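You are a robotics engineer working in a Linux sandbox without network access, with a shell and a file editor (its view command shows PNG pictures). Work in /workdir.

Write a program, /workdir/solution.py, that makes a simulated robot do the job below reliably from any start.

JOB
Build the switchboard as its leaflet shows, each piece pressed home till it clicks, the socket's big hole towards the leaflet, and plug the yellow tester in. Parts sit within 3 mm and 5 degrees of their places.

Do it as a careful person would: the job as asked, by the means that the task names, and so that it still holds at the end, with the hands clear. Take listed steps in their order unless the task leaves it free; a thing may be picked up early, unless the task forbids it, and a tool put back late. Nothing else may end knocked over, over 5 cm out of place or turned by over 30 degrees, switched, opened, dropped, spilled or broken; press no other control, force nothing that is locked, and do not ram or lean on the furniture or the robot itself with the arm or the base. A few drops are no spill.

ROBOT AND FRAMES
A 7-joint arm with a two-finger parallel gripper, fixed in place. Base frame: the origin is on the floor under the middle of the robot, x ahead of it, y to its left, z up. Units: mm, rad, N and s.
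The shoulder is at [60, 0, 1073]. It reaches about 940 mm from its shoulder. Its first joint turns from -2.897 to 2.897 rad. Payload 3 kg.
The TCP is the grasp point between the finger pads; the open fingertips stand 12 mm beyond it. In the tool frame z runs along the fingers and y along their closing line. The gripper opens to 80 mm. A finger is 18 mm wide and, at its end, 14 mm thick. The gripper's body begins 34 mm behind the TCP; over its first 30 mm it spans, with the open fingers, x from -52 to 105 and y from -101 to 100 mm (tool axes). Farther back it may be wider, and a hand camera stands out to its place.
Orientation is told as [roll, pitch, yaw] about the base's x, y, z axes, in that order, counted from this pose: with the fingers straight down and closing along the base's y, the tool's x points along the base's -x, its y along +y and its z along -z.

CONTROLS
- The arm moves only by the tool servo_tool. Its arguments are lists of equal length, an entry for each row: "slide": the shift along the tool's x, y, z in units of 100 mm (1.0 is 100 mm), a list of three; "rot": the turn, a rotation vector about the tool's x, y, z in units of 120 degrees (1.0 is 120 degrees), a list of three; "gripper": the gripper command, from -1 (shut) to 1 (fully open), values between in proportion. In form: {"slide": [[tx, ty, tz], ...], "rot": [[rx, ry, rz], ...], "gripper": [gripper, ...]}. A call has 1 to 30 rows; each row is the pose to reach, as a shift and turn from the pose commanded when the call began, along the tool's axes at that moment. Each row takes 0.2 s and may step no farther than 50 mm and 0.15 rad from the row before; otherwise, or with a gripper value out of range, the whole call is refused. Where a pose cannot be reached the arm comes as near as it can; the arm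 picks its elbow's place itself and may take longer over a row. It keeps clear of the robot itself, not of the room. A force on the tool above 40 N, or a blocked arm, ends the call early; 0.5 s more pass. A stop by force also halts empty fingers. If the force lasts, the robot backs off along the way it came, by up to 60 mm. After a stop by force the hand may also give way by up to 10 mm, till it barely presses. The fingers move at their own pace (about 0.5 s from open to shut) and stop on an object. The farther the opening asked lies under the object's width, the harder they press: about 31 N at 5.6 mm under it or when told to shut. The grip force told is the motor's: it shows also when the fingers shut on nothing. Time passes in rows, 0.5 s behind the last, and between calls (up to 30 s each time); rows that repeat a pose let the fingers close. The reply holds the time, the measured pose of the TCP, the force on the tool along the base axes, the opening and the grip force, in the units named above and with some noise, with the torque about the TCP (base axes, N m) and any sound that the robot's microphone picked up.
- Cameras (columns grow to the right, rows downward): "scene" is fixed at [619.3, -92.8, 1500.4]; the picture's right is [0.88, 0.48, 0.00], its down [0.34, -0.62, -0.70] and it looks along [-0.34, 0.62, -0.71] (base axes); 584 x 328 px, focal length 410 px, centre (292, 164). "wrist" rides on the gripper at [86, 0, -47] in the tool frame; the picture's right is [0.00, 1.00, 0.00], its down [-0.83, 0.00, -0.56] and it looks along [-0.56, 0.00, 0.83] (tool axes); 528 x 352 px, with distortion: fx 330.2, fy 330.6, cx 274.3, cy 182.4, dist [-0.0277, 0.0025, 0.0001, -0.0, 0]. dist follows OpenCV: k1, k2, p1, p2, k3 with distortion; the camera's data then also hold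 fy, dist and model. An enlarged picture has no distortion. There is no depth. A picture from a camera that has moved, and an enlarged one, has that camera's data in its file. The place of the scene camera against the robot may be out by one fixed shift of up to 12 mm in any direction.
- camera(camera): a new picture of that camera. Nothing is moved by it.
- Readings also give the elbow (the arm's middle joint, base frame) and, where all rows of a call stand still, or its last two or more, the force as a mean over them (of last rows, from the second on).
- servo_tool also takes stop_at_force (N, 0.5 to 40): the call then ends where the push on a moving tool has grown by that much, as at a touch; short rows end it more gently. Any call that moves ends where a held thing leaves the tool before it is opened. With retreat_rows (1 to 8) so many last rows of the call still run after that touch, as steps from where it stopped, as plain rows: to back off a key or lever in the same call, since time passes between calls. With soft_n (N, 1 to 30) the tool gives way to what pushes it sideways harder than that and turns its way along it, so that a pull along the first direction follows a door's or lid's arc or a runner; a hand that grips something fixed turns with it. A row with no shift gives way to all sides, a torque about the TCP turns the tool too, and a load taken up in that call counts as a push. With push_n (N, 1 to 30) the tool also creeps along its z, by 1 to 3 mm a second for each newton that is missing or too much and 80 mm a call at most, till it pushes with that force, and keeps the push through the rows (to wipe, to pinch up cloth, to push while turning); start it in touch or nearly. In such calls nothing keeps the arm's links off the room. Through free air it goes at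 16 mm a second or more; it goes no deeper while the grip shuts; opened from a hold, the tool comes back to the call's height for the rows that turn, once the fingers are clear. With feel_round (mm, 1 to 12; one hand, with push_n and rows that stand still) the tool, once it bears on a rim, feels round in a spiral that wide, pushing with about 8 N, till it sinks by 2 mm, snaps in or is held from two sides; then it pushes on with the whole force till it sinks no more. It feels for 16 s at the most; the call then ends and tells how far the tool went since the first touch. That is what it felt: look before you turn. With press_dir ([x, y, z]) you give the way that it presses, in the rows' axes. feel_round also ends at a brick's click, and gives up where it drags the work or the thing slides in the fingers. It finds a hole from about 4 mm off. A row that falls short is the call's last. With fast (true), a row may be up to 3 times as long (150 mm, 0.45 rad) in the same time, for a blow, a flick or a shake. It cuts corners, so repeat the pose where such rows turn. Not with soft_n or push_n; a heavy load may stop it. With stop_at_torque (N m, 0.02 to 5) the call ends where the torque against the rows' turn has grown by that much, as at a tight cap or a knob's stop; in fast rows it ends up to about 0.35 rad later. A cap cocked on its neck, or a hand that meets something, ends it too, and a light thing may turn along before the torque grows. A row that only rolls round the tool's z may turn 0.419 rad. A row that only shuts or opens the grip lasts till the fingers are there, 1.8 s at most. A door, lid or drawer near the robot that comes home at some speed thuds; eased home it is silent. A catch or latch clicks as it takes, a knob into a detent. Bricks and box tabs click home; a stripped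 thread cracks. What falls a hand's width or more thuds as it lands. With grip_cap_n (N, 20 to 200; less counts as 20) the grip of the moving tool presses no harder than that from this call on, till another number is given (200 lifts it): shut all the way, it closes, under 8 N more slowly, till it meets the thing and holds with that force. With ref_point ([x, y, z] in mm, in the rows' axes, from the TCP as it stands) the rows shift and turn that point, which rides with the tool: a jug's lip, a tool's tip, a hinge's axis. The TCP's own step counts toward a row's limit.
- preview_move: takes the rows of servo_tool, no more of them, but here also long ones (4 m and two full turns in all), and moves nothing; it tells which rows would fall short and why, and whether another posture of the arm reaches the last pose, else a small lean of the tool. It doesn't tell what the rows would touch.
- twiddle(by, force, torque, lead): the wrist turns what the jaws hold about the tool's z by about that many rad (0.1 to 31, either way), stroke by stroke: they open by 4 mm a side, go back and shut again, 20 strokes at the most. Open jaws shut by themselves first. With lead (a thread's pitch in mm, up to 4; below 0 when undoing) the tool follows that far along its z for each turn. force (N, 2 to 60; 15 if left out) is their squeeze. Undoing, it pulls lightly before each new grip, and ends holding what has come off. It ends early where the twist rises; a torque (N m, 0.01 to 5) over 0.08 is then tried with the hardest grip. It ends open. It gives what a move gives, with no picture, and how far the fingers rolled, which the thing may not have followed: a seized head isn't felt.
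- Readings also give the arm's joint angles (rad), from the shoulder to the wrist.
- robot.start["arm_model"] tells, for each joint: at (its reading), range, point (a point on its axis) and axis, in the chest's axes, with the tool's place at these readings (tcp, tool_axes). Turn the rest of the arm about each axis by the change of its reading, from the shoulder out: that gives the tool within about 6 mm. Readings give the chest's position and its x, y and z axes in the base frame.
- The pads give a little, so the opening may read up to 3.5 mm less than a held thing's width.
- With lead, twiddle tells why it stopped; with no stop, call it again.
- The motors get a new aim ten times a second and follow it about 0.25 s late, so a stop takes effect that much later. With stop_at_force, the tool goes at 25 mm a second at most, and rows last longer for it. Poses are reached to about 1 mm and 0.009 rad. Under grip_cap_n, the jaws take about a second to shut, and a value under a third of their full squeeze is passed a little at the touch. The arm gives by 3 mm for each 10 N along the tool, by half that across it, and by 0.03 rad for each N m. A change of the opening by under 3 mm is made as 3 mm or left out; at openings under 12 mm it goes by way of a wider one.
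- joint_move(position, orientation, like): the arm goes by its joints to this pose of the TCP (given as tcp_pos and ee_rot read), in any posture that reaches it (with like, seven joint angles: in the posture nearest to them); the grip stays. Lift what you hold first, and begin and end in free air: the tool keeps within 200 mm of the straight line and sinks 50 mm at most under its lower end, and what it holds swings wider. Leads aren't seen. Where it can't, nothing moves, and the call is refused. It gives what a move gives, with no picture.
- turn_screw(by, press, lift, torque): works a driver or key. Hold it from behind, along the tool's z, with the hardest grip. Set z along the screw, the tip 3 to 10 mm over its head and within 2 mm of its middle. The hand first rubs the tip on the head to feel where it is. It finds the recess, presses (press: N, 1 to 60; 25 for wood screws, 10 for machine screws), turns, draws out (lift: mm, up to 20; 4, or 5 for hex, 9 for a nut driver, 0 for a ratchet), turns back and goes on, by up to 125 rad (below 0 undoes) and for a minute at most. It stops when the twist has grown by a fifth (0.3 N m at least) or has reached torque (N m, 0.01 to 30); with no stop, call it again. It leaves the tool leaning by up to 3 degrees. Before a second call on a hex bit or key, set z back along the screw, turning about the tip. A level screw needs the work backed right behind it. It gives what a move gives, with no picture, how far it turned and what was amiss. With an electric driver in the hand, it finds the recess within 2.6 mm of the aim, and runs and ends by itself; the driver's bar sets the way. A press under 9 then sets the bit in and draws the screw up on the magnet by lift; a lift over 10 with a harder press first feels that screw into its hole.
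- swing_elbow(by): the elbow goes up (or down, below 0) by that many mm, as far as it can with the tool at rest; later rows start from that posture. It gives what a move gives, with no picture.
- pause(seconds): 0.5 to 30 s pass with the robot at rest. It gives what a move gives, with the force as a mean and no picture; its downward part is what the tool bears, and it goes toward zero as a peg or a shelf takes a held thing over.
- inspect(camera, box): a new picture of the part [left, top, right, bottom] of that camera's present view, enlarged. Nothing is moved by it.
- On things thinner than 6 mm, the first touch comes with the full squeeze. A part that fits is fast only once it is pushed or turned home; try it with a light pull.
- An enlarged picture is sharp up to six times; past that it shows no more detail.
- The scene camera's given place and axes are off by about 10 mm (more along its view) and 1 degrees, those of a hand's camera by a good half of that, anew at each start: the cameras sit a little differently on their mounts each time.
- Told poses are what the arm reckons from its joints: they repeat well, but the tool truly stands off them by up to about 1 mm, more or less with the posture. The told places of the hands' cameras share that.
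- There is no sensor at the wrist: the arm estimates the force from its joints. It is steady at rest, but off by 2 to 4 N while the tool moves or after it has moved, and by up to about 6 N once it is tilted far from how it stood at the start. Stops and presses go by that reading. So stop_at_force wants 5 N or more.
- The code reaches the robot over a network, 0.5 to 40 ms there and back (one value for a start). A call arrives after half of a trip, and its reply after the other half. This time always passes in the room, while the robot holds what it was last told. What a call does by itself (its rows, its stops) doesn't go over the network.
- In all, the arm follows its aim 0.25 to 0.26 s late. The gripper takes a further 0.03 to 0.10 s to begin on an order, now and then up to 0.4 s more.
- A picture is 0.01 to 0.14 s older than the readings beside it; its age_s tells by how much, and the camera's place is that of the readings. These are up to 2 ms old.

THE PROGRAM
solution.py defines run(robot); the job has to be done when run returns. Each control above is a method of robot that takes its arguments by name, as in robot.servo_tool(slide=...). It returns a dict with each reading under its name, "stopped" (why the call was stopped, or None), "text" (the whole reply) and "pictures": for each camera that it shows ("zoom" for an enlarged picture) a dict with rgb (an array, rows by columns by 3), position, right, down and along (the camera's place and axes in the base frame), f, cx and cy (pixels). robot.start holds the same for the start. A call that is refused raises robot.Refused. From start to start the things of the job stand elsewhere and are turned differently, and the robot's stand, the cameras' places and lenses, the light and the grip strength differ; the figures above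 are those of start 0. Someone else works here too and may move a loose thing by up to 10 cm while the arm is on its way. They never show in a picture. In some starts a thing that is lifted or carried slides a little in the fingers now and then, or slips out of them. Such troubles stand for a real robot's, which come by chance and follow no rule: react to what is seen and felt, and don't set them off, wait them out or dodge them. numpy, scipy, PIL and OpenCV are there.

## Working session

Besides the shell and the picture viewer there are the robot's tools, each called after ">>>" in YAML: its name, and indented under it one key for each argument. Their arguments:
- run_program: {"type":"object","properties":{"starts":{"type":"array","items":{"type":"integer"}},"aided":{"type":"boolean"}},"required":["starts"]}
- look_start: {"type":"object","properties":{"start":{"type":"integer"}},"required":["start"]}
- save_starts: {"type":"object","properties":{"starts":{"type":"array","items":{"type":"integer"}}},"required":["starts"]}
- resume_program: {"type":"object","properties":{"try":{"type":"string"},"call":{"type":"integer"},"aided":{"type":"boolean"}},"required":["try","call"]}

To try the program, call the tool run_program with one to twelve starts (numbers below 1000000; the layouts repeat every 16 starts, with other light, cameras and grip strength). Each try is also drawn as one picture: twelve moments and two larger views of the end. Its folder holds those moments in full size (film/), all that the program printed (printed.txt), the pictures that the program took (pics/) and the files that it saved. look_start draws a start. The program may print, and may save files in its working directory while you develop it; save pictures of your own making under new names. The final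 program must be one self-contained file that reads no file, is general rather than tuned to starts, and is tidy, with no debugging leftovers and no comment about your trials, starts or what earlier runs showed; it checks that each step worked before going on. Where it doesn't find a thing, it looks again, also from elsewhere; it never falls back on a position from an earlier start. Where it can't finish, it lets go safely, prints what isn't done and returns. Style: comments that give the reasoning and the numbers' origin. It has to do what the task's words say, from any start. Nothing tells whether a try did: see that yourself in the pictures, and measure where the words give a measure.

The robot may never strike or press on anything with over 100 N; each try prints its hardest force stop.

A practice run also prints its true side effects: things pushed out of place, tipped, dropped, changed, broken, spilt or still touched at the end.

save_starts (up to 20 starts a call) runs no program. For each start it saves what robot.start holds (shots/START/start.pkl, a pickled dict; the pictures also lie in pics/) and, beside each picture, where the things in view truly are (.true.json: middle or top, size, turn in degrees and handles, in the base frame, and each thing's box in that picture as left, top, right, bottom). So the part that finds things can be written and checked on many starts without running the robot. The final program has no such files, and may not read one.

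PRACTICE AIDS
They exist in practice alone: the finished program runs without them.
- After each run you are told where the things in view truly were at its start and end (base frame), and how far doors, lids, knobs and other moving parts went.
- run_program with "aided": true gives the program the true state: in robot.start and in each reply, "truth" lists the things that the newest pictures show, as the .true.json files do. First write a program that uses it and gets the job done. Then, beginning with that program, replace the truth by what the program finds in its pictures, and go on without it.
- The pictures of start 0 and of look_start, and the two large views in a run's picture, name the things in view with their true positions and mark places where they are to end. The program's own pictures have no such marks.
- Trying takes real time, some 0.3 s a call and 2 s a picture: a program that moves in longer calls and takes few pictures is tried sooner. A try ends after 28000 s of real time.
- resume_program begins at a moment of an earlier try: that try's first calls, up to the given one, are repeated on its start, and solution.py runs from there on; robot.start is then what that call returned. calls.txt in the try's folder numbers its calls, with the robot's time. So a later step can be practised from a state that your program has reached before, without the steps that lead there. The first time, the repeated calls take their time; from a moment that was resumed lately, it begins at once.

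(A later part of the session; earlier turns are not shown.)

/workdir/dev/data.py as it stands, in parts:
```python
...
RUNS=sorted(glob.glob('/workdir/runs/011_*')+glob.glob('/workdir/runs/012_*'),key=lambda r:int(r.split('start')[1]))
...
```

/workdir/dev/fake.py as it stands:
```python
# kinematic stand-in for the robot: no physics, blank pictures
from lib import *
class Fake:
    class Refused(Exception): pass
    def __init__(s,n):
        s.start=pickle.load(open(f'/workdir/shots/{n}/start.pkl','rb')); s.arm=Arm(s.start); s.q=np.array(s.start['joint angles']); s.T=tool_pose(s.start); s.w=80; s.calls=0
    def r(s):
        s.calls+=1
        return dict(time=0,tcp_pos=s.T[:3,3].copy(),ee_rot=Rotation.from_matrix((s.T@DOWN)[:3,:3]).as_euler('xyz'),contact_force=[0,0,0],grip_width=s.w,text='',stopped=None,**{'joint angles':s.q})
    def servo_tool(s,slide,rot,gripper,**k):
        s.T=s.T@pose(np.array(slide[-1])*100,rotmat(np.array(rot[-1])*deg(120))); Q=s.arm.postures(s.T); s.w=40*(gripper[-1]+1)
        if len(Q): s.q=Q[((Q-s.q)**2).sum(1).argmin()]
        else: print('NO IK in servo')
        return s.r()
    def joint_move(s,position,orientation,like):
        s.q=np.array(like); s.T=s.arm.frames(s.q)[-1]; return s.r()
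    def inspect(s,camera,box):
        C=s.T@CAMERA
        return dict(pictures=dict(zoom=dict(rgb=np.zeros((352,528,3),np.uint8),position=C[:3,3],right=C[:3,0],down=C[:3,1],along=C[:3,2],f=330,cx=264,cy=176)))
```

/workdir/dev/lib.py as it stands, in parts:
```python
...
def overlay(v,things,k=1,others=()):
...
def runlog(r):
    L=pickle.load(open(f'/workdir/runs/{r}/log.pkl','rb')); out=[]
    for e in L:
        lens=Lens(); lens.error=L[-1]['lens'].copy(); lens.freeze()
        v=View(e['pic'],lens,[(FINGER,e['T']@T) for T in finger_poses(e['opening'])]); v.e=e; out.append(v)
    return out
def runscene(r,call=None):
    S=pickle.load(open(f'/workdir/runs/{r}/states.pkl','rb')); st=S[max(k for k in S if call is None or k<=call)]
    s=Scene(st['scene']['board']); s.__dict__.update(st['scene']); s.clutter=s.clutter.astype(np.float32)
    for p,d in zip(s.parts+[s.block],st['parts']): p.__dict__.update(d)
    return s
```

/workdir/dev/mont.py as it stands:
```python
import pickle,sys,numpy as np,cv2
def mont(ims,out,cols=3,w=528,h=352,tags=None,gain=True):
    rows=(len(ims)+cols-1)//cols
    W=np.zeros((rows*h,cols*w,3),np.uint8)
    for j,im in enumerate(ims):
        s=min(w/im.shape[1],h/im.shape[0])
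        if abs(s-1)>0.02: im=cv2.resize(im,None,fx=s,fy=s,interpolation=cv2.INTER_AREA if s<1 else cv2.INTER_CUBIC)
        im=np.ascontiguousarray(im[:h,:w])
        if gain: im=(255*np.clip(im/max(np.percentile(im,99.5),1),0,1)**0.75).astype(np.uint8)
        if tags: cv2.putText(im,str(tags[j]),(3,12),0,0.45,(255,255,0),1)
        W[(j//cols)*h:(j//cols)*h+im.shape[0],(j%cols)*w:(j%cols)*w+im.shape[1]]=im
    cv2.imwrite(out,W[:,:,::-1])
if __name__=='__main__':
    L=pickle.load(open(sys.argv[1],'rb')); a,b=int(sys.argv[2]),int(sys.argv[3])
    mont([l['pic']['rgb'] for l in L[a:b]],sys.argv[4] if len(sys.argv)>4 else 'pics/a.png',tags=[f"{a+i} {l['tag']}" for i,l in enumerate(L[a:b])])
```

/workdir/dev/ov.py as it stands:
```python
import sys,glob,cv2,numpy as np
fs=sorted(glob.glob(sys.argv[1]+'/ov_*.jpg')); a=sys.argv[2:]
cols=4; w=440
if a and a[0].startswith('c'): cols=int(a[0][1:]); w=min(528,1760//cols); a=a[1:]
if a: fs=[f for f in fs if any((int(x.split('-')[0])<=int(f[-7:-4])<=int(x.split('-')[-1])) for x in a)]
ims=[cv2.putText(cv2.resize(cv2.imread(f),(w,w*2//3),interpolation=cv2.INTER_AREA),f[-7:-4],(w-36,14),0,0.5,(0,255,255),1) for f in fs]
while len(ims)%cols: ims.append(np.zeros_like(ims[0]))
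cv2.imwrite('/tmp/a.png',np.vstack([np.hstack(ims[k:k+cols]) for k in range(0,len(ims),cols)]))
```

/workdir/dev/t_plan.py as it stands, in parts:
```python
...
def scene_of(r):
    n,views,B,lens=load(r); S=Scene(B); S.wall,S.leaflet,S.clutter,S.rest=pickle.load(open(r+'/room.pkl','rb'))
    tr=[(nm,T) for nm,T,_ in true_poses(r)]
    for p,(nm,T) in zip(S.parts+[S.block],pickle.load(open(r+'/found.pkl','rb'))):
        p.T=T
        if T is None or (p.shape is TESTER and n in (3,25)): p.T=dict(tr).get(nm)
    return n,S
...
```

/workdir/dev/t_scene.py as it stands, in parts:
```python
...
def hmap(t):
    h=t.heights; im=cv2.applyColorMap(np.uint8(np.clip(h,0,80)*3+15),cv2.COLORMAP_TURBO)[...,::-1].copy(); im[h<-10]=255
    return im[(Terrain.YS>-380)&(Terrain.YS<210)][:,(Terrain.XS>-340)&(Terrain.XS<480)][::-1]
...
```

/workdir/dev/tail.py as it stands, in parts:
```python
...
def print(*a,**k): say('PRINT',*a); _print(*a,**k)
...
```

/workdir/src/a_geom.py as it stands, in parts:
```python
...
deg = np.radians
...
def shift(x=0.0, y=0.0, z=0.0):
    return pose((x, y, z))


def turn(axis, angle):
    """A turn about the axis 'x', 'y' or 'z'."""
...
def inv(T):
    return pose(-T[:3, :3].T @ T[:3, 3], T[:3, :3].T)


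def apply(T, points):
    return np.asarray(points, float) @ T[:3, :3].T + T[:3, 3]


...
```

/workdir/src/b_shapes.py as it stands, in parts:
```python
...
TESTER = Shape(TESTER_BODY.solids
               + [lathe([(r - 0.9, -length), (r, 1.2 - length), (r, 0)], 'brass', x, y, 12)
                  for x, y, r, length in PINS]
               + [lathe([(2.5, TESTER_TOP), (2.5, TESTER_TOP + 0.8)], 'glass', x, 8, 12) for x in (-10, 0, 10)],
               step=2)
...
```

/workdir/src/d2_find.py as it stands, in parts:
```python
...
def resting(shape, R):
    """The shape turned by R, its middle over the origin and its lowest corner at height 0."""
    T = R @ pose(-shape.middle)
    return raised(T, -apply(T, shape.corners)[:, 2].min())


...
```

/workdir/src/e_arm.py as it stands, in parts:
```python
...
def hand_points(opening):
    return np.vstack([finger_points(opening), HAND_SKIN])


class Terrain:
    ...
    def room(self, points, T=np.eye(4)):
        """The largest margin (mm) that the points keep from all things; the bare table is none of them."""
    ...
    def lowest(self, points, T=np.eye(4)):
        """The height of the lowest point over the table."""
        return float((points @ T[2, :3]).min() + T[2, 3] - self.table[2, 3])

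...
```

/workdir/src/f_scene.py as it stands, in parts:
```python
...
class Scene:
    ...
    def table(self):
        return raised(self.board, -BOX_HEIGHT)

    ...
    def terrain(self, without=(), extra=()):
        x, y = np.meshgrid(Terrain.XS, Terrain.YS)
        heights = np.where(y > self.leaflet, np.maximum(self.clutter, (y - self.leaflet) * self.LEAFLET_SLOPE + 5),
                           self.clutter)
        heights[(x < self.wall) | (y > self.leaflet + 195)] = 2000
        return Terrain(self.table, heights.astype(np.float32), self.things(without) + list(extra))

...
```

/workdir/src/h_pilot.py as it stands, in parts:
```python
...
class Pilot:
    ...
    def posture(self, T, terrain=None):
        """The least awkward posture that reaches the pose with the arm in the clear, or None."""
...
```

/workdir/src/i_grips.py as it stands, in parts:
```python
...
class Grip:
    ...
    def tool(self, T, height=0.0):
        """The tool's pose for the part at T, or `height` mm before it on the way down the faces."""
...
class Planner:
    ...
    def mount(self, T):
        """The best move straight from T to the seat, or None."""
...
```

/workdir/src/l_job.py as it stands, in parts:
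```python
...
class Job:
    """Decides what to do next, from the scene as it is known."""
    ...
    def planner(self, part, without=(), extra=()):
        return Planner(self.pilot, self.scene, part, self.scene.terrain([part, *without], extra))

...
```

```bash
cd /workdir/runs; grep -v -e '--- state' -e ' w 4' -e 'STOPPED stopped in row 8: it sank' 015_start14/verbose.txt | cut -c1-150; ls -l --time-style=full-iso 015_*/verbose.txt 015_*/solution.py 015_*/film.png
```

```text
39 p11  examine tester [ 103. -167.   22.] tilt 89 0.3mm 1.8d
39 p11 MAP missing []
39 p11 DRAG first light switch [ 66. -83.  10.] tilt 84 [-61. -73.   0.]
43 p12  confirm 1.0mm 1.1d sup 0.62 share 0.81
45 p12  feel short [ 0.2 -0.8  2.7] STOP
61 p15  examine first light switch [  45. -101.   11.] tilt 84 30.7mm 1.6d
61 p15 DRAG bell button [-46.  82.  10.] tilt 85 [-17.  10.  -0.]
65 p16  confirm 0.6mm 0.2d sup 0.76 share 0.62
67 p16  feel short [-0.3  1.   2.9] STOP
82 p19  examine bell button [-59.  93.  10.] tilt 85 5.6mm 0.3d
82 p19 PICK bell button [-59.  93.  10.] tilt 85 z w34 l0 d13 o48
87 p20  confirm 1.3mm 0.1d sup 0.66 share 0.71
94 p20  w 33.2
94 p20 LAY [ -90. -236.   10.]
100 p21  inhand [-1.6 -0.   2.1] [ 0.4  0.9 -0.5] sup 0.64
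106 p21 PICK grid [-224.  -77.   17.] tilt 1 x w48 l0 d5 o52
110 p22  confirm 1.0mm 0.6d sup 0.89 share 0.81
117 p22 MOUNT
125 p23  inhand [-0.4  0.  -0.7] [ 0.2 -0.2 -0.1] sup 0.75 [ 0.7 -0.3 -0.2] 0.56
129 p23  feel short [-0.1  0.2  2.5] STOP
130 p23  HEARD  snap
131 p23  press {'soft_n': 3} [-0.4  0.4 -1.3] clicks 1
131 p23   deepest -1.3
133 p23 PICK first light switch [  45. -101.   11.] tilt 84 y w42 l0 d6.5 o56
139 p24  confirm 0.9mm 1.8d sup 0.75 share 0.71
146 p24 LAY [-210. -284.   10.]
148 p25  inhand [-0.6 -0.   0.2] [-0.4 -0.4 -0.5] sup 0.66
152 p25  feel short [-0.4 -0.1  1.4] STOP
154 p25 PICK first light switch [-195. -275.   10.] tilt 86 y w45 l-14 d13 o59
157 p26  confirm 1.3mm 0.6d sup 0.78 share 0.76
164 p26 LAY [-194. -272.    2.]
171 p27  inhand [0.  0.  0.1] [0.2 0.2 0.3] sup 0.77
177 p27 PICK first light switch [-193. -271.   16.] tilt 0 y w45 l7 d6.5 o59
178 p27  w 59.2
178 p27 PRINT Looking again: no free way for the arm
178 p27 BACKOUT
195 p33 MAP missing []
195 p33 PICK first light switch [-194. -270.   18.] tilt 8 y w45 l0 d6.5 o59
203 p34  confirm 0.0mm 0.0d sup 0.10 share -0.94
203 p34  w 59.2
203 p34 PRINT Looking again: the first light switch is not where it was
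203 p34 BACKOUT
241 p43  examine first light switch [-188. -345.   18.] tilt 1 0.9mm 1.5d
253 p46  examine circuit breaker [  20. -227.   11.] tilt 85 0.3mm 0.7d
253 p46 MAP missing []
253 p46 PICK first light switch [-188. -345.   18.] tilt 1 y w45 l0 d6.5 o59
254 p46  w 59.2
254 p46 PRINT Looking again: no free way for the arm
254 p46 BACKOUT
278 p52 MAP missing []
278 p52 PICK first light switch [-187. -345.   19.] tilt 0 y w45 l0 d6.5 o59
279 p52  w 59.2
279 p52 PRINT Looking again: no free way for the arm
279 p52 BACKOUT
302 p58 MAP missing []
302 p58 PICK first light switch [-187. -347.   18.] tilt 7 y w45 l7 d6.5 o52
303 p58  w 52.3
303 p58 PRINT Looking again: no free way for the arm
303 p58 BACKOUT
323 p64 MAP missing ['circuit breaker']
323 p64 PICK first light switch [-188. -345.   18.] tilt 1 y w45 l0 d6.5 o59
324 p64  w 59.2
324 p64 PRINT Looking again: no free way for the arm
324 p64 BACKOUT
325 p64 PRINT Not done: first light switch, second light switch, bell button, circuit breaker, pilot lamp, power switch, socket, cover, tester
-rw-r--r-- 1 agent agent 1616294 1970-01-01 00:00:00.000000000 +0000 015_start14/film.png
-rw-r--r-- 1 agent agent  108111 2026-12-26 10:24:09.643220075 +0000 015_start14/solution.py
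-rw-r--r-- 1 agent agent    3294 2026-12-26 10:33:11.482343599 +0000 015_start14/verbose.txt
-rw-r--r-- 1 agent agent 1590035 1970-01-01 00:00:00.000000000 +0000 015_start15/film.png
-rw-r--r-- 1 agent agent  108111 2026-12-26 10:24:08.054960010 +0000 015_start15/solution.py
-rw-r--r-- 1 agent agent   10276 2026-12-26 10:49:49.607130406 +0000 015_start15/verbose.txt
-rw-r--r-- 1 agent agent 1395754 1970-01-01 00:00:00.000000000 +0000 015_start4/film.png
-rw-r--r-- 1 agent agent  108111 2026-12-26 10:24:08.597747448 +0000 015_start4/solution.py
-rw-r--r-- 1 agent agent    8982 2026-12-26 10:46:49.660818942 +0000 015_start4/verbose.txt
```

```bash
cd /workdir/runs; grep -v -e '--- state' -e ' w 4' -e 'STOPPED stopped in row 8: it sank' -e deepest -e 'HEARD  snap' 015_start15/verbose.txt | cut -c1-130; cd ..; python dev/ov.py runs/015_start4 c3 62 70 71 80-82
```

```text
42 p11  examine tester [ 139. -197.   22.] tilt 89 0.4mm 3.6d
42 p11 MAP missing []
42 p11 DRAG first light switch [-95. 120.  10.] tilt 85 [ 23. -33.   0.]
49 p12  confirm 0.8mm 0.7d sup 0.70 share 0.66
51 p12  feel short [ 0.2 -0.   3.9] STOP
64 p15  examine first light switch [-87.  97.  10.] tilt 86 6.4mm 2.5d
64 p15 DRAG first light switch [-87.  97.  10.] tilt 86 [ 39. -10.  -0.]
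67 p16  confirm 1.0mm 0.5d sup 0.66 share 0.64
69 p16  feel short [-0.3 -0.6  3.6] STOP
71 p16  STOPPED stopped in row 5: the force on the tool passed its limit at 40 N (the readings are from after the stop); the comma
90 p19  examine first light switch [-85.  99.  10.] tilt 86 22.4mm 0.3d
90 p19 DRAG first light switch [-85.  99.  10.] tilt 86 [ 39. -10.  -0.]
93 p20  confirm 1.2mm 0.5d sup 0.65 share 0.64
95 p20  feel short [0.7 0.5 3.6] STOP
116 p23  examine first light switch [-84.  98.  10.] tilt 86 22.6mm 0.7d
116 p23 DRAG first light switch [-84.  98.  10.] tilt 86 [ 39. -10.  -0.]
119 p24  confirm 1.2mm 0.5d sup 0.65 share 0.64
121 p24  feel short [ 0.3 -0.2  3.6] STOP
142 p27  examine first light switch [-94.  92.  11.] tilt 89 33.7mm 8.7d
142 p27 PICK first light switch [-94.  92.  11.] tilt 89 z w34 l14 d10 o48
145 p28  confirm 6.7mm 8.1d sup 0.43 share 0.60
152 p28  w 34.0
152 p28 LAY [ -92. -240.   10.]
159 p29  inhand [ 6.2 -0.   1.5] [-0.1  1.4 -0.1] sup 0.57
163 p29  feel short [-0.3  0.6  2.1] STOP
165 p29 DRAG pilot lamp [-29. -82.  10.] tilt 86 [ 63. -17.  -0.]
171 p30  confirm 0.8mm 1.2d sup 0.81 share 0.83
173 p30  feel short [-1.1  0.2  3.6] STOP
188 p33  examine pilot lamp [ 33. -98.  10.] tilt 85 24.7mm 0.9d
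188 p33 PICK grid [-198.  -42.   16.] tilt 0 x w48 l0 d5 o52
193 p34  confirm 1.0mm 0.2d sup 0.93 share 0.76
200 p34 MOUNT
209 p35  inhand [-1.  -0.  -0.3] [ 0.2 -0.9 -0. ] sup 0.80 [0.3 0.2 0.4] 0.74
215 p35  press {'soft_n': 3} [-0.3 -0.4 -1.4] clicks 1
217 p35 PICK first light switch [ -76. -245.   11.] tilt 86 y w45 l-14 d19 o59
222 p36  confirm 1.4mm 0.7d sup 0.81 share 0.73
229 p36 LAY [ -76. -272.    2.]
233 p37  inhand [-1.6 -0.   2.1] [-0.2 -1.3 -0.2] sup 0.69
235 p37  feel short [ 0.5 -0.3  1.5] STOP
237 p37 PICK first light switch [ -75. -271.   17.] tilt 0 y w45 l0 d6.5 o59
242 p38  confirm 1.4mm 0.3d sup 0.71 share 0.75
249 p38 MOUNT
257 p39  inhand [ 0.5 -0.  -0.7] [-0.   1.  -0.1] sup 0.74 [-0.3  0.2  0.1] 0.86
261 p39  feel short [ 0.1  0.2 14.3] STOP
263 p39  press {'feel_round': 3} [ -0.7   0.2 -12.6] clicks 2
265 p39 PICK second light switch [  -9. -155.   10.] tilt 85 y w45 l40 d13 o59
270 p40  confirm 0.9mm 0.7d sup 0.68 share 0.85
277 p40 LAY [ -17. -218.    2.]
281 p40 PRINT Looking again: it found no way there; nothing moved
281 p40 BACKOUT
284 p40  feel short [ 0.1 -0.7  1.5] STOP
304 p46 MAP missing []
304 p46 PICK second light switch [ -67. -263.   11.] tilt 83 y w45 l-14 d19 o59
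313 p47  confirm 1.7mm 3.7d sup 0.82 share 0.21
320 p47 LAY [ -72. -272.    2.]
324 p47  STOPPED the held thing left the tool; the commanded pose is now the measured one
324 p47 PRINT Looking again: a move was stopped: the held thing left the tool; the commanded pose is now the measured one
324 p47 BACKOUT
358 p56  examine circuit breaker [-177. -218.   11.] tilt 85 1.3mm 1.9d
358 p56 MAP missing ['second light switch']
358 p56 PRINT Looking again: the second light switch is not to be seen
358 p56 BACKOUT
383 p62 MAP missing []
383 p62 PICK second light switch [ -85. -367.   11.] tilt 83 y w45 l-14 d19 o59
387 p63  confirm 1.4mm 3.0d sup 0.80 share 0.29
394 p63 LAY [ -18. -304.    2.]
399 p64  inhand [-0.1 -0.  -2.6] [ -0.1 -11.2  -0.3] sup 0.81
403 p64  feel short [0.4 0.8 7.8] STOP
405 p64 PICK second light switch [ -19. -303.   23.] tilt 0 y w45 l0 d6.5 o59
409 p65  confirm 8.1mm 2.8d sup 0.56 share 0.60
417 p65  w 59.5
417 p65 PRINT Looking again: the fingers missed the second light switch
417 p65 BACKOUT
450 p74  examine tester [ 139. -196.   22.] tilt 89 0.9mm 9.2d
450 p74 MAP missing []
450 p74 PICK second light switch [ -13. -306.   17.] tilt 2 y w45 l0 d6.5 o59
455 p75  confirm 0.3mm 1.6d sup 0.74 share 0.39
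462 p75 MOUNT
477 p76  inhand [ 0.4 -0.   0.1] [-0.6  1.9 -0.4] sup 0.68 [-0.1  0.1  0. ] 0.82
481 p76  feel short [-0.  -0.4 13.6] STOP
483 p76  press {'feel_round': 3} [ -0.4   0.8 -12.4] clicks 3
485 p76 PICK bell button [ -91. -141.   11.] tilt 88 y w45 l46 d19 o59
491 p77  confirm 0.6mm 1.3d sup 0.71 share 0.86
498 p77 LAY [ -78. -184.    2.]
508 p78  inhand [-0.4  0.  -1.5] [ -0.1 -10.3  -0.2] sup 0.82
512 p78  feel short [-0.6  0.1  3.3] STOP
514 p78 PICK bell button [ -79. -184.   18.] tilt 0 y w45 l0 d6.5 o59
520 p79  confirm 4.3mm 0.3d sup 0.74 share 0.81
527 p79 MOUNT
534 p80  inhand [-0.3 -0.   1.2] [-0.3  2.  -0.1] sup 0.70 [-0.3 -0.  -0.1] 0.85
538 p80  feel short [ 0.3  0.4 20.5] STOP
540 p80  press {'feel_round': 3} [ -0.4   0.5 -19.9] clicks 4
542 p80 PICK circuit breaker [-177. -217.    9.] tilt 87 y w45 l7 d16 o59
547 p81  confirm 0.9mm 0.5d sup 0.83 share 0.56
554 p81 LAY [-128. -230.   10.]
556 p82  inhand [ 1.1 -0.  -1.5] [-0.1 -3.7 -0.2] sup 0.85
560 p82  feel short [-0.1  0.6  3.9] STOP
562 p82 PICK circuit breaker [-135. -245.   13.] tilt 86 y w45 l-14 d19 o59
566 p83  confirm 1.9mm 0.3d sup 0.71 share 0.37
573 p83 LAY [-133. -242.    2.]
578 p84  inhand [-0.7 -0.  -0.2] [-0.3 -2.8  0.3] sup 0.89
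584 p84 PICK circuit breaker [-134. -242.   17.] tilt 0 y w45 l0 d6.5 o59
588 p85  confirm 0.5mm 0.3d sup 0.82 share 0.62
595 p85 MOUNT
605 p86  inhand [ 0.8 -0.  -0.8] [0.1 0.6 0. ] sup 0.81 [-0.2 -0.1 -0. ] 0.84
609 p86  feel short [-0.8  0.4 13.4] STOP
611 p86  press {'feel_round': 3} [  0.5   0.6 -12.1] clicks 5
613 p86 DRAG pilot lamp [ 34. -98.  10.] tilt 85 [ -6. -65.   0.]
618 p87  confirm 1.0mm 0.5d sup 0.76 share 0.58
620 p87  feel short [-0.6  0.7  3.6] STOP
635 p90  examine pilot lamp [  31. -161.   10.] tilt 86 23.8mm 0.6d
635 p90 PICK pilot lamp [  31. -161.   10.] tilt 86 y w45 l-14 d19 o59
639 p91  confirm 0.6mm 0.2d sup 0.83 share 0.91
646 p91 LAY [ -71. -185.    2.]
652 p92  inhand [ 1.2  0.  -2.1] [-0.1 -6.2  0.1] sup 0.85
656 p92  feel short [-0.2  0.   3.8] STOP
658 p92 PICK pilot lamp [ -72. -185.   19.] tilt 0 y w45 l0 d6.5 o59
663 p93  confirm 2.9mm 0.3d sup 0.72 share 0.87
670 p93 MOUNT
677 p94  inhand [ 2.3 -0.   1.9] [-0.2 -1.6  0.3] sup 0.63 [-0.   0.1  0. ] 0.84
681 p94  feel short [ 0.6 -0.3 24.4] STOP
683 p94  press {'feel_round': 3} [  1.   -1.5 -22.9] clicks 6
685 p94 PICK power switch [  94. -106.   10.] tilt 84 y w45 l-14 d6.5 o59
692 p95  confirm 1.1mm 2.6d sup 0.81 share 0.91
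699 p95 LAY [ -12. -156.    2.]
705 p96  inhand [-0.1  0.  -0.2] [0.3 0.  0.1] sup 0.74
709 p96  feel short [ 0.3 -0.2  0.8] STOP
711 p96 PICK power switch [ -11. -156.   16.] tilt 0 y w45 l0 d6.5 o59
716 p97  confirm 0.5mm 0.4d sup 0.79 share 0.90
723 p97 MOUNT
730 p98  inhand [ 0.4 -0.   0.1] [-0.1  1.1 -0. ] sup 0.77 [-0.6 -0.3 -0. ] 0.87
734 p98  feel short [ 0.2  0.2 15.3] STOP
736 p98  press {'feel_round': 3} [  0.    0.7 -14.2] clicks 7
738 p98 PICK socket [ 22. 110.  14.] tilt 1 x w45 l14 d13 o52
743 p99  confirm 0.9mm 0.8d sup 0.88 share 0.66
750 p99 LAY [  15. -155.    0.]
756 p100  inhand [0.2 0.  1.8] [ 0.1  4.2 -0. ] sup 0.80
760 p100  feel short [-0.   1.   2.2] STOP
762 p100 PICK socket [  14. -154.   15.] tilt 0 y w45 l0 d6.5 o59
767 p101  confirm 0.2mm 0.1d sup 0.93 share 0.86
774 p101 MOUNT
775 p101  STOPPED stopped in row 4: the held thing left the tool; the commanded pose is now the measured one
775 p101 PRINT Looking again: a move was stopped: stopped in row 4: the held thing left the tool; the commanded pose is now the me
775 p101 BACKOUT
815 p110  examine LOST socket
815 p110 MAP missing ['socket']
815 p110 PRINT Looking again: the socket is not to be seen
815 p110 BACKOUT
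841 p116 MAP missing ['socket']
841 p116 PRINT Looking again: the socket is not to be seen
841 p116 BACKOUT
866 p122 MAP missing ['socket']
866 p122 PRINT Looking again: the socket is not to be seen
866 p122 BACKOUT
890 p128 MAP missing ['socket']
890 p128 PRINT Looking again: the socket is not to be seen
890 p128 BACKOUT
913 p134 MAP missing ['socket']
913 p134 PRINT Looking again: the socket is not to be seen
913 p134 BACKOUT
914 p134 PRINT Not done: socket, cover, tester
```

View /tmp/a.png

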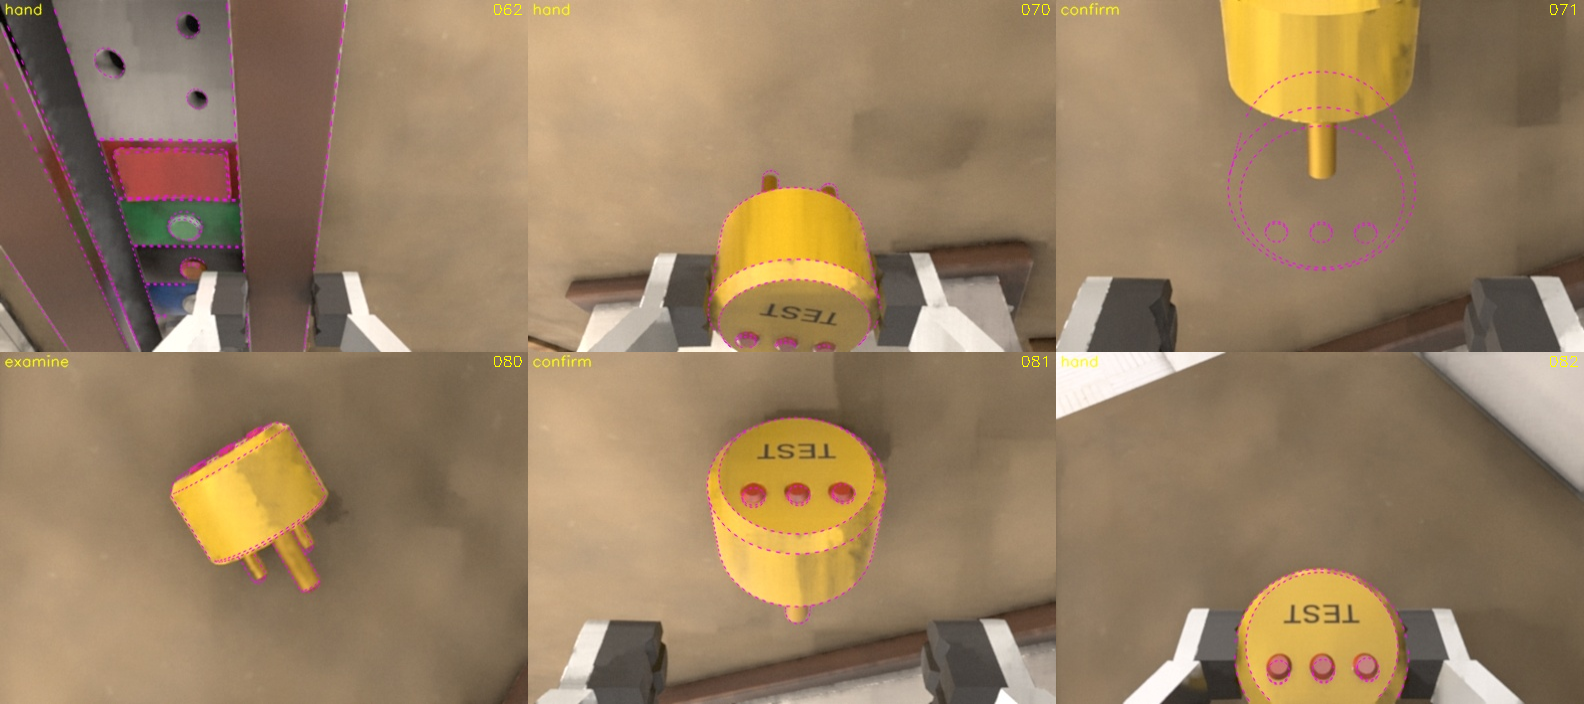

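```bash
cd /workdir; sed -n '69,73p;414,419p;774,777p' runs/015_start15/calls.txt | cut -c1-330; python dev/ov.py runs/015_start15 c3 16 19 28 64 65 110
```

```text
69 130.2 s servo_tool
70 131.3 s servo_tool
71 132.7 s servo_tool
72 134.2 s servo_tool
73 135.8 s joint_move
414 637.3 s servo_tool
415 638.2 s servo_tool
416 639.7 s servo_tool
417 642.0 s servo_tool
418 643.5 s joint_move
419 645.1 s joint_move
774 1131.2 s servo_tool
775 1133.8 s servo_tool
776 1135.4 s joint_move
777 1137.0 s joint_move
```

View /workdir/runs/015_start15/film.png

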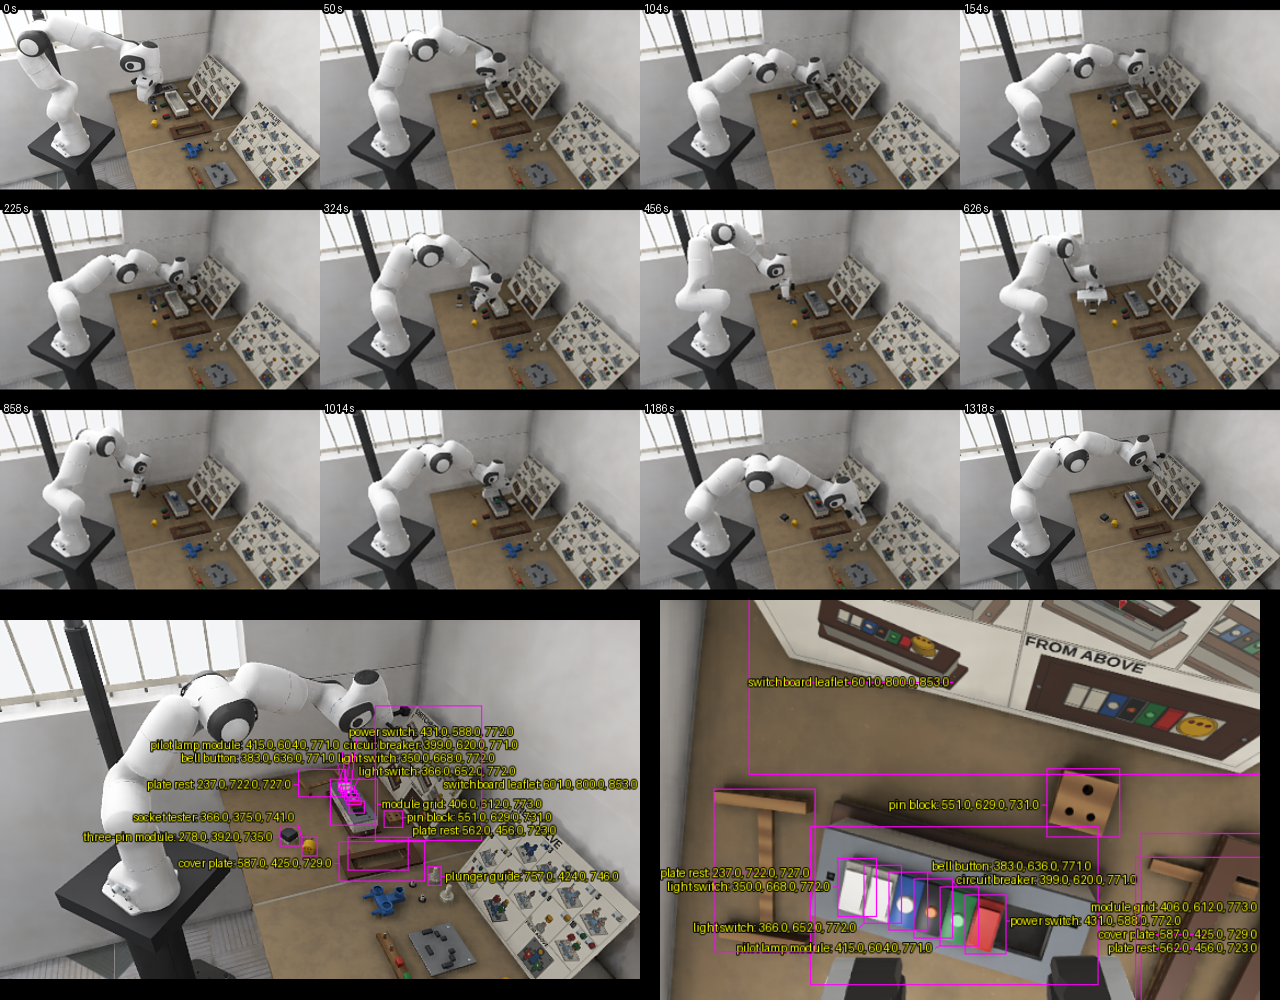

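View /tmp/a.png

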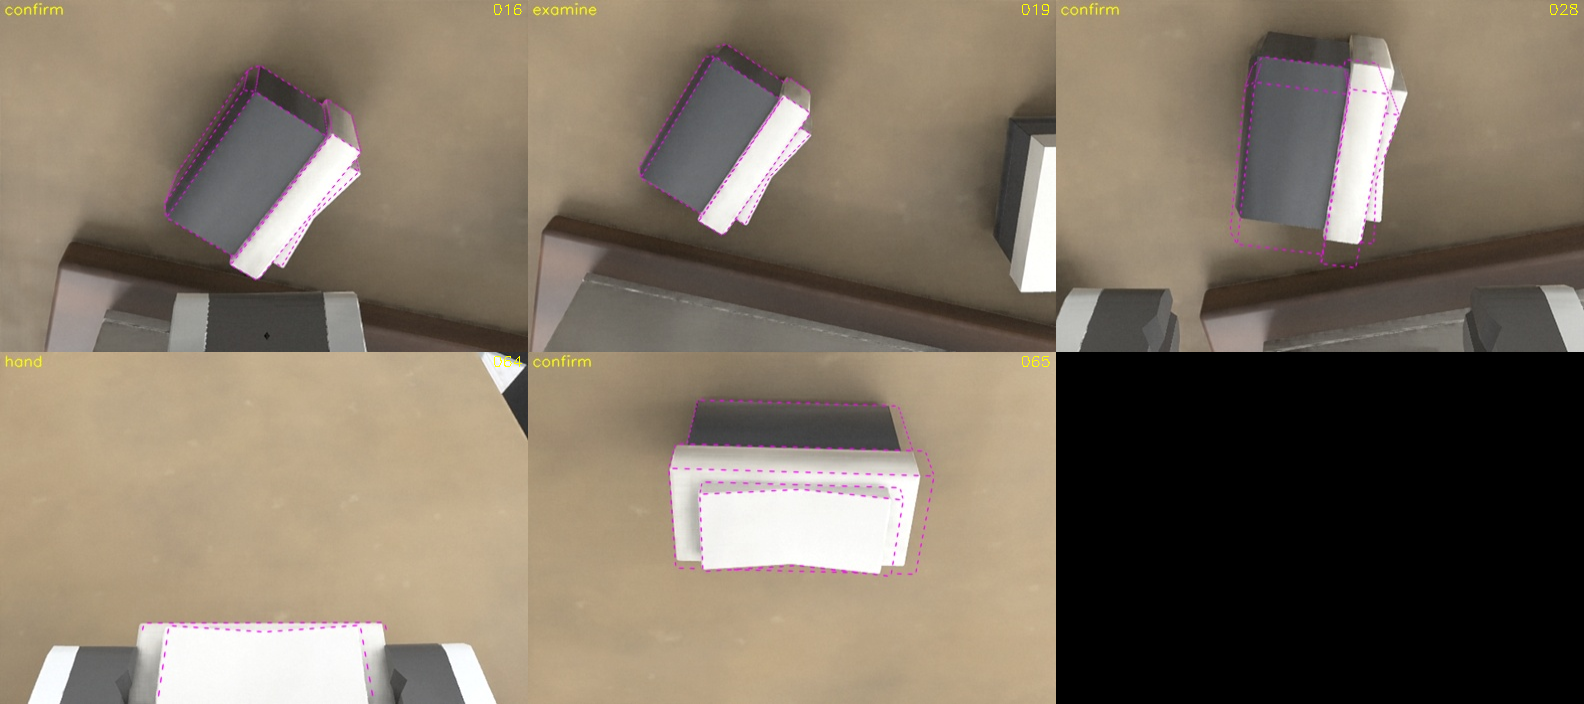

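```bash
cd /workdir; cat > /tmp/d1.py <<'E'
from t_plan import *
def setup(r,call,pic):
    S=runscene(r,call); n=int(r.split('start')[1]); J=Job(Fake(n)); J.eyes.scene=S; V=runlog(r)
    f=J.hand.robot; f.q=V[pic].e['q']; f.T=V[pic].e['T']; f.w=59; J.hand.reading=f.r(); return S,J,V
S,J,V=setup('015_start14',253,46)
p=S.parts[1]; P=J.planner(p); m=P.mount(p.T); J.pilot.terrain=t=S.terrain()
goal=m.grip.tool(p.T,45); print(apply(inv(S.table),goal[:3,3]),J.pilot.posture(goal),t.room(hand_points(59),goal),t.lowest(hand_points(59),goal),t.room(hand_points(59),J.hand.T))
print(J.hand.q, J.hand.arm.limits)
from t_scene import hmap
ims=[hmap(t)]
S,J,V=setup('015_start14',177,27)
p=S.parts[1]; P=J.planner(p); m=P.mount(p.T); J.pilot.terrain=t=S.terrain()
goal=m.grip.tool(p.T,45); print(apply(inv(S.table),goal[:3,3]),J.pilot.posture(goal),t.room(hand_points(59),goal),t.lowest(hand_points(59),goal),t.room(hand_points(59),J.hand.T))
ims.append(hmap(t)); cv2.imwrite('/tmp/b.png',np.hstack(ims)[...,::-1])
E
dev/e < /tmp/d1.py
```

```text
[-187.299 -344.914   82.03 ] [ 0.922  0.318  0.036  2.504 -0.033  0.316 -1.748] 4.5 69.1633888359911 18.0
[0.14  0.18  0.094 2.602 1.026 0.602 0.298] [[-2.862  2.862]
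 [-1.728  1.728]
 [-2.862  2.862]
 [ 0.105  3.037]
 [-2.862  2.862]
 [-0.576  3.124]
 [-3.648  2.077]]
[-193.201 -270.658   81.242] [0.842 0.42  0.    2.293 0.245 0.487 0.977] 1.5 67.69176238388854 18.0
```

```bash
cd /workdir; cat > /tmp/d2.py <<'E'
from t_plan import *
for r in RUNS:
    n,S=scene_of(r); J=Job(Fake(n)); J.eyes.scene=S; p=S.parts[9]
    up=p.T[2,:3]; u=np.degrees(np.arctan2(up[0],-up[1]))
    if abs(up[2])>.5 and n not in (0,4): continue
    for q in S.parts[:9]: q.T=S.board@q.seat; q.mounted=True
    P=J.planner(p); out=[]
    for a in range(-180,180,20):
        # a: direction of the tester's upper side, from its -y towards its +x
        best=(99,None)
        for yaw in (0,90,180,270):
            T=S.table@shift(60,-170)@resting(TESTER,turn('z',deg(yaw))@turn('x',deg(-90))@turn('z',deg(-a)))
            m=P.mount(T)
            if m and m.cost<best[0]: best=(m.cost,np.degrees(m.grip.lean),yaw)
        if best[1] is not None: out.append(f'{a}:{best[0]:.1f}/l{best[1]:.0f}')
    print(n,'wall',S.wall,'leaf',S.leaflet,'u %.0f'%u,np.degrees(np.arctan2(T[2,0],-T[2,1])).round(),' '.join(out),flush=True)
E
dev/e < /tmp/d2.py
```

```text
0 wall -299.5 leaf 168.5 u -112 160.0 -60:5.2/l50 -40:4.4/l50 -20:4.4/l50 0:4.3/l50 20:4.3/l50 40:4.4/l50 60:4.3/l50 80:4.2/l50 100:4.2/l50 120:4.2/l50 140:4.3/l50
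1 wall -299.5 leaf 170.0 u -125 160.0 -180:4.2/l50 -160:4.2/l50 -140:4.5/l50 -120:5.7/l50 -60:5.4/l50 -40:4.5/l50 -20:4.5/l50 0:4.8/l50 20:4.6/l50 40:4.4/l50 60:4.3/l50 80:4.2/l50 100:4.2/l50 120:4.2/l50 140:4.2/l50 160:4.2/l50
2 wall -299.5 leaf 179.0 u -115 160.0 -140:4.8/l50 -120:6.3/l50 -60:5.3/l50 -40:4.5/l50 -20:4.4/l50 0:4.4/l50 20:4.4/l50 40:4.4/l50 60:4.3/l50 80:4.2/l50 100:4.2/l50 120:4.2/l50 140:4.2/l50
4 wall -299.5 leaf 168.5 u 157 160.0 -180:4.1/l50 -160:4.2/l50 -140:4.3/l50 -120:5.5/l50 -60:5.3/l50 -40:4.5/l50 -20:4.4/l50 0:4.6/l50 20:4.6/l50 40:4.4/l50 60:4.3/l50 80:4.2/l50 100:4.2/l50 120:4.2/l50 140:4.2/l50 160:4.1/l50
7 wall -301.0 leaf 176.0 u -179 160.0 -180:4.3/l50 -140:4.4/l50 -120:5.4/l50 -60:5.3/l50 -40:4.5/l50 -20:4.5/l50 0:4.4/l50 20:4.5/l50 40:4.4/l50 60:4.3/l50 80:4.2/l50 100:4.2/l50 120:4.2/l50 140:4.1/l50 160:4.1/l50
24 wall -299.5 leaf 176.0 u 159 160.0 -60:5.4/l50 -40:4.4/l50 -20:4.4/l50 0:4.3/l50 20:4.3/l50 40:4.3/l50 60:4.3/l50 80:4.2/l50 100:4.2/l50 120:4.2/l50 140:4.2/l50
25 wall -298.0 leaf 174.5 u 178 160.0 -140:4.7/l50 -120:6.1/l50 -60:5.3/l50 -40:4.5/l50 -20:4.4/l50 0:4.5/l50 20:4.4/l50 40:4.3/l50 60:4.3/l50 80:4.2/l50 100:4.2/l50 120:4.2/l50 140:4.2/l50
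30 wall -299.5 leaf 176.0 u -179 160.0 -180:4.2/l50 -160:4.2/l50 -140:4.3/l50 -120:5.6/l50 -60:5.4/l50 -40:4.5/l50 -20:4.4/l50 0:4.6/l50 20:4.6/l50 40:4.4/l50 60:4.3/l50 80:4.2/l50 100:4.2/l50 120:4.2/l50 140:4.2/l50 160:4.2/l50
31 wall -298.0 leaf 174.5 u -179 160.0 -60:5.2/l50 -40:4.4/l50 -20:4.4/l50 0:4.3/l50 20:4.3/l50 40:4.4/l50 60:4.3/l50 80:4.2/l50 100:4.2/l50 120:4.2/l50 140:4.3/l50
```

```bash
cd /workdir; cat > /tmp/d3.py <<'E'
from lib import *
r='015_start15'; V=runlog(r); S=runscene(r,142); p=S.parts[1]
ims=[overlay(V[k],[(p.shape,p.T)]) for k in (24,25,26,27,28)]
for k in (16,20,24):
    T=inv(S.table)@V[k].e['T']; print(T.round(2))
cv2.imwrite('/tmp/a.png',np.vstack([np.hstack(ims[:3]),np.hstack(ims[3:]+[ims[0]*0])])[...,::-1])
E
dev/e < /tmp/d3.py; ls runs/015_start15/film
```

```text
[[ -0.25   0.97  -0.06 -88.66]
 [  0.94   0.26   0.23 103.11]
 [  0.24  -0.    -0.97  81.56]
 [  0.     0.     0.     1.  ]]
[[ -0.25   0.97  -0.06 -86.61]
 [  0.94   0.26   0.23 104.17]
 [  0.24  -0.    -0.97  81.25]
 [  0.     0.     0.     1.  ]]
[[ -0.25   0.97  -0.07 -85.19]
 [  0.94   0.26   0.23 103.6 ]
 [  0.24  -0.    -0.97  80.85]
 [  0.     0.     0.     1.  ]]
00_0s.png
01_50s.png
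02_104s.png
03_154s.png
04_225s.png
05_324s.png
06_456s.png
07_626s.png
08_858s.png
09_1014s.png
10_1186s.png
11_1318s.png
```

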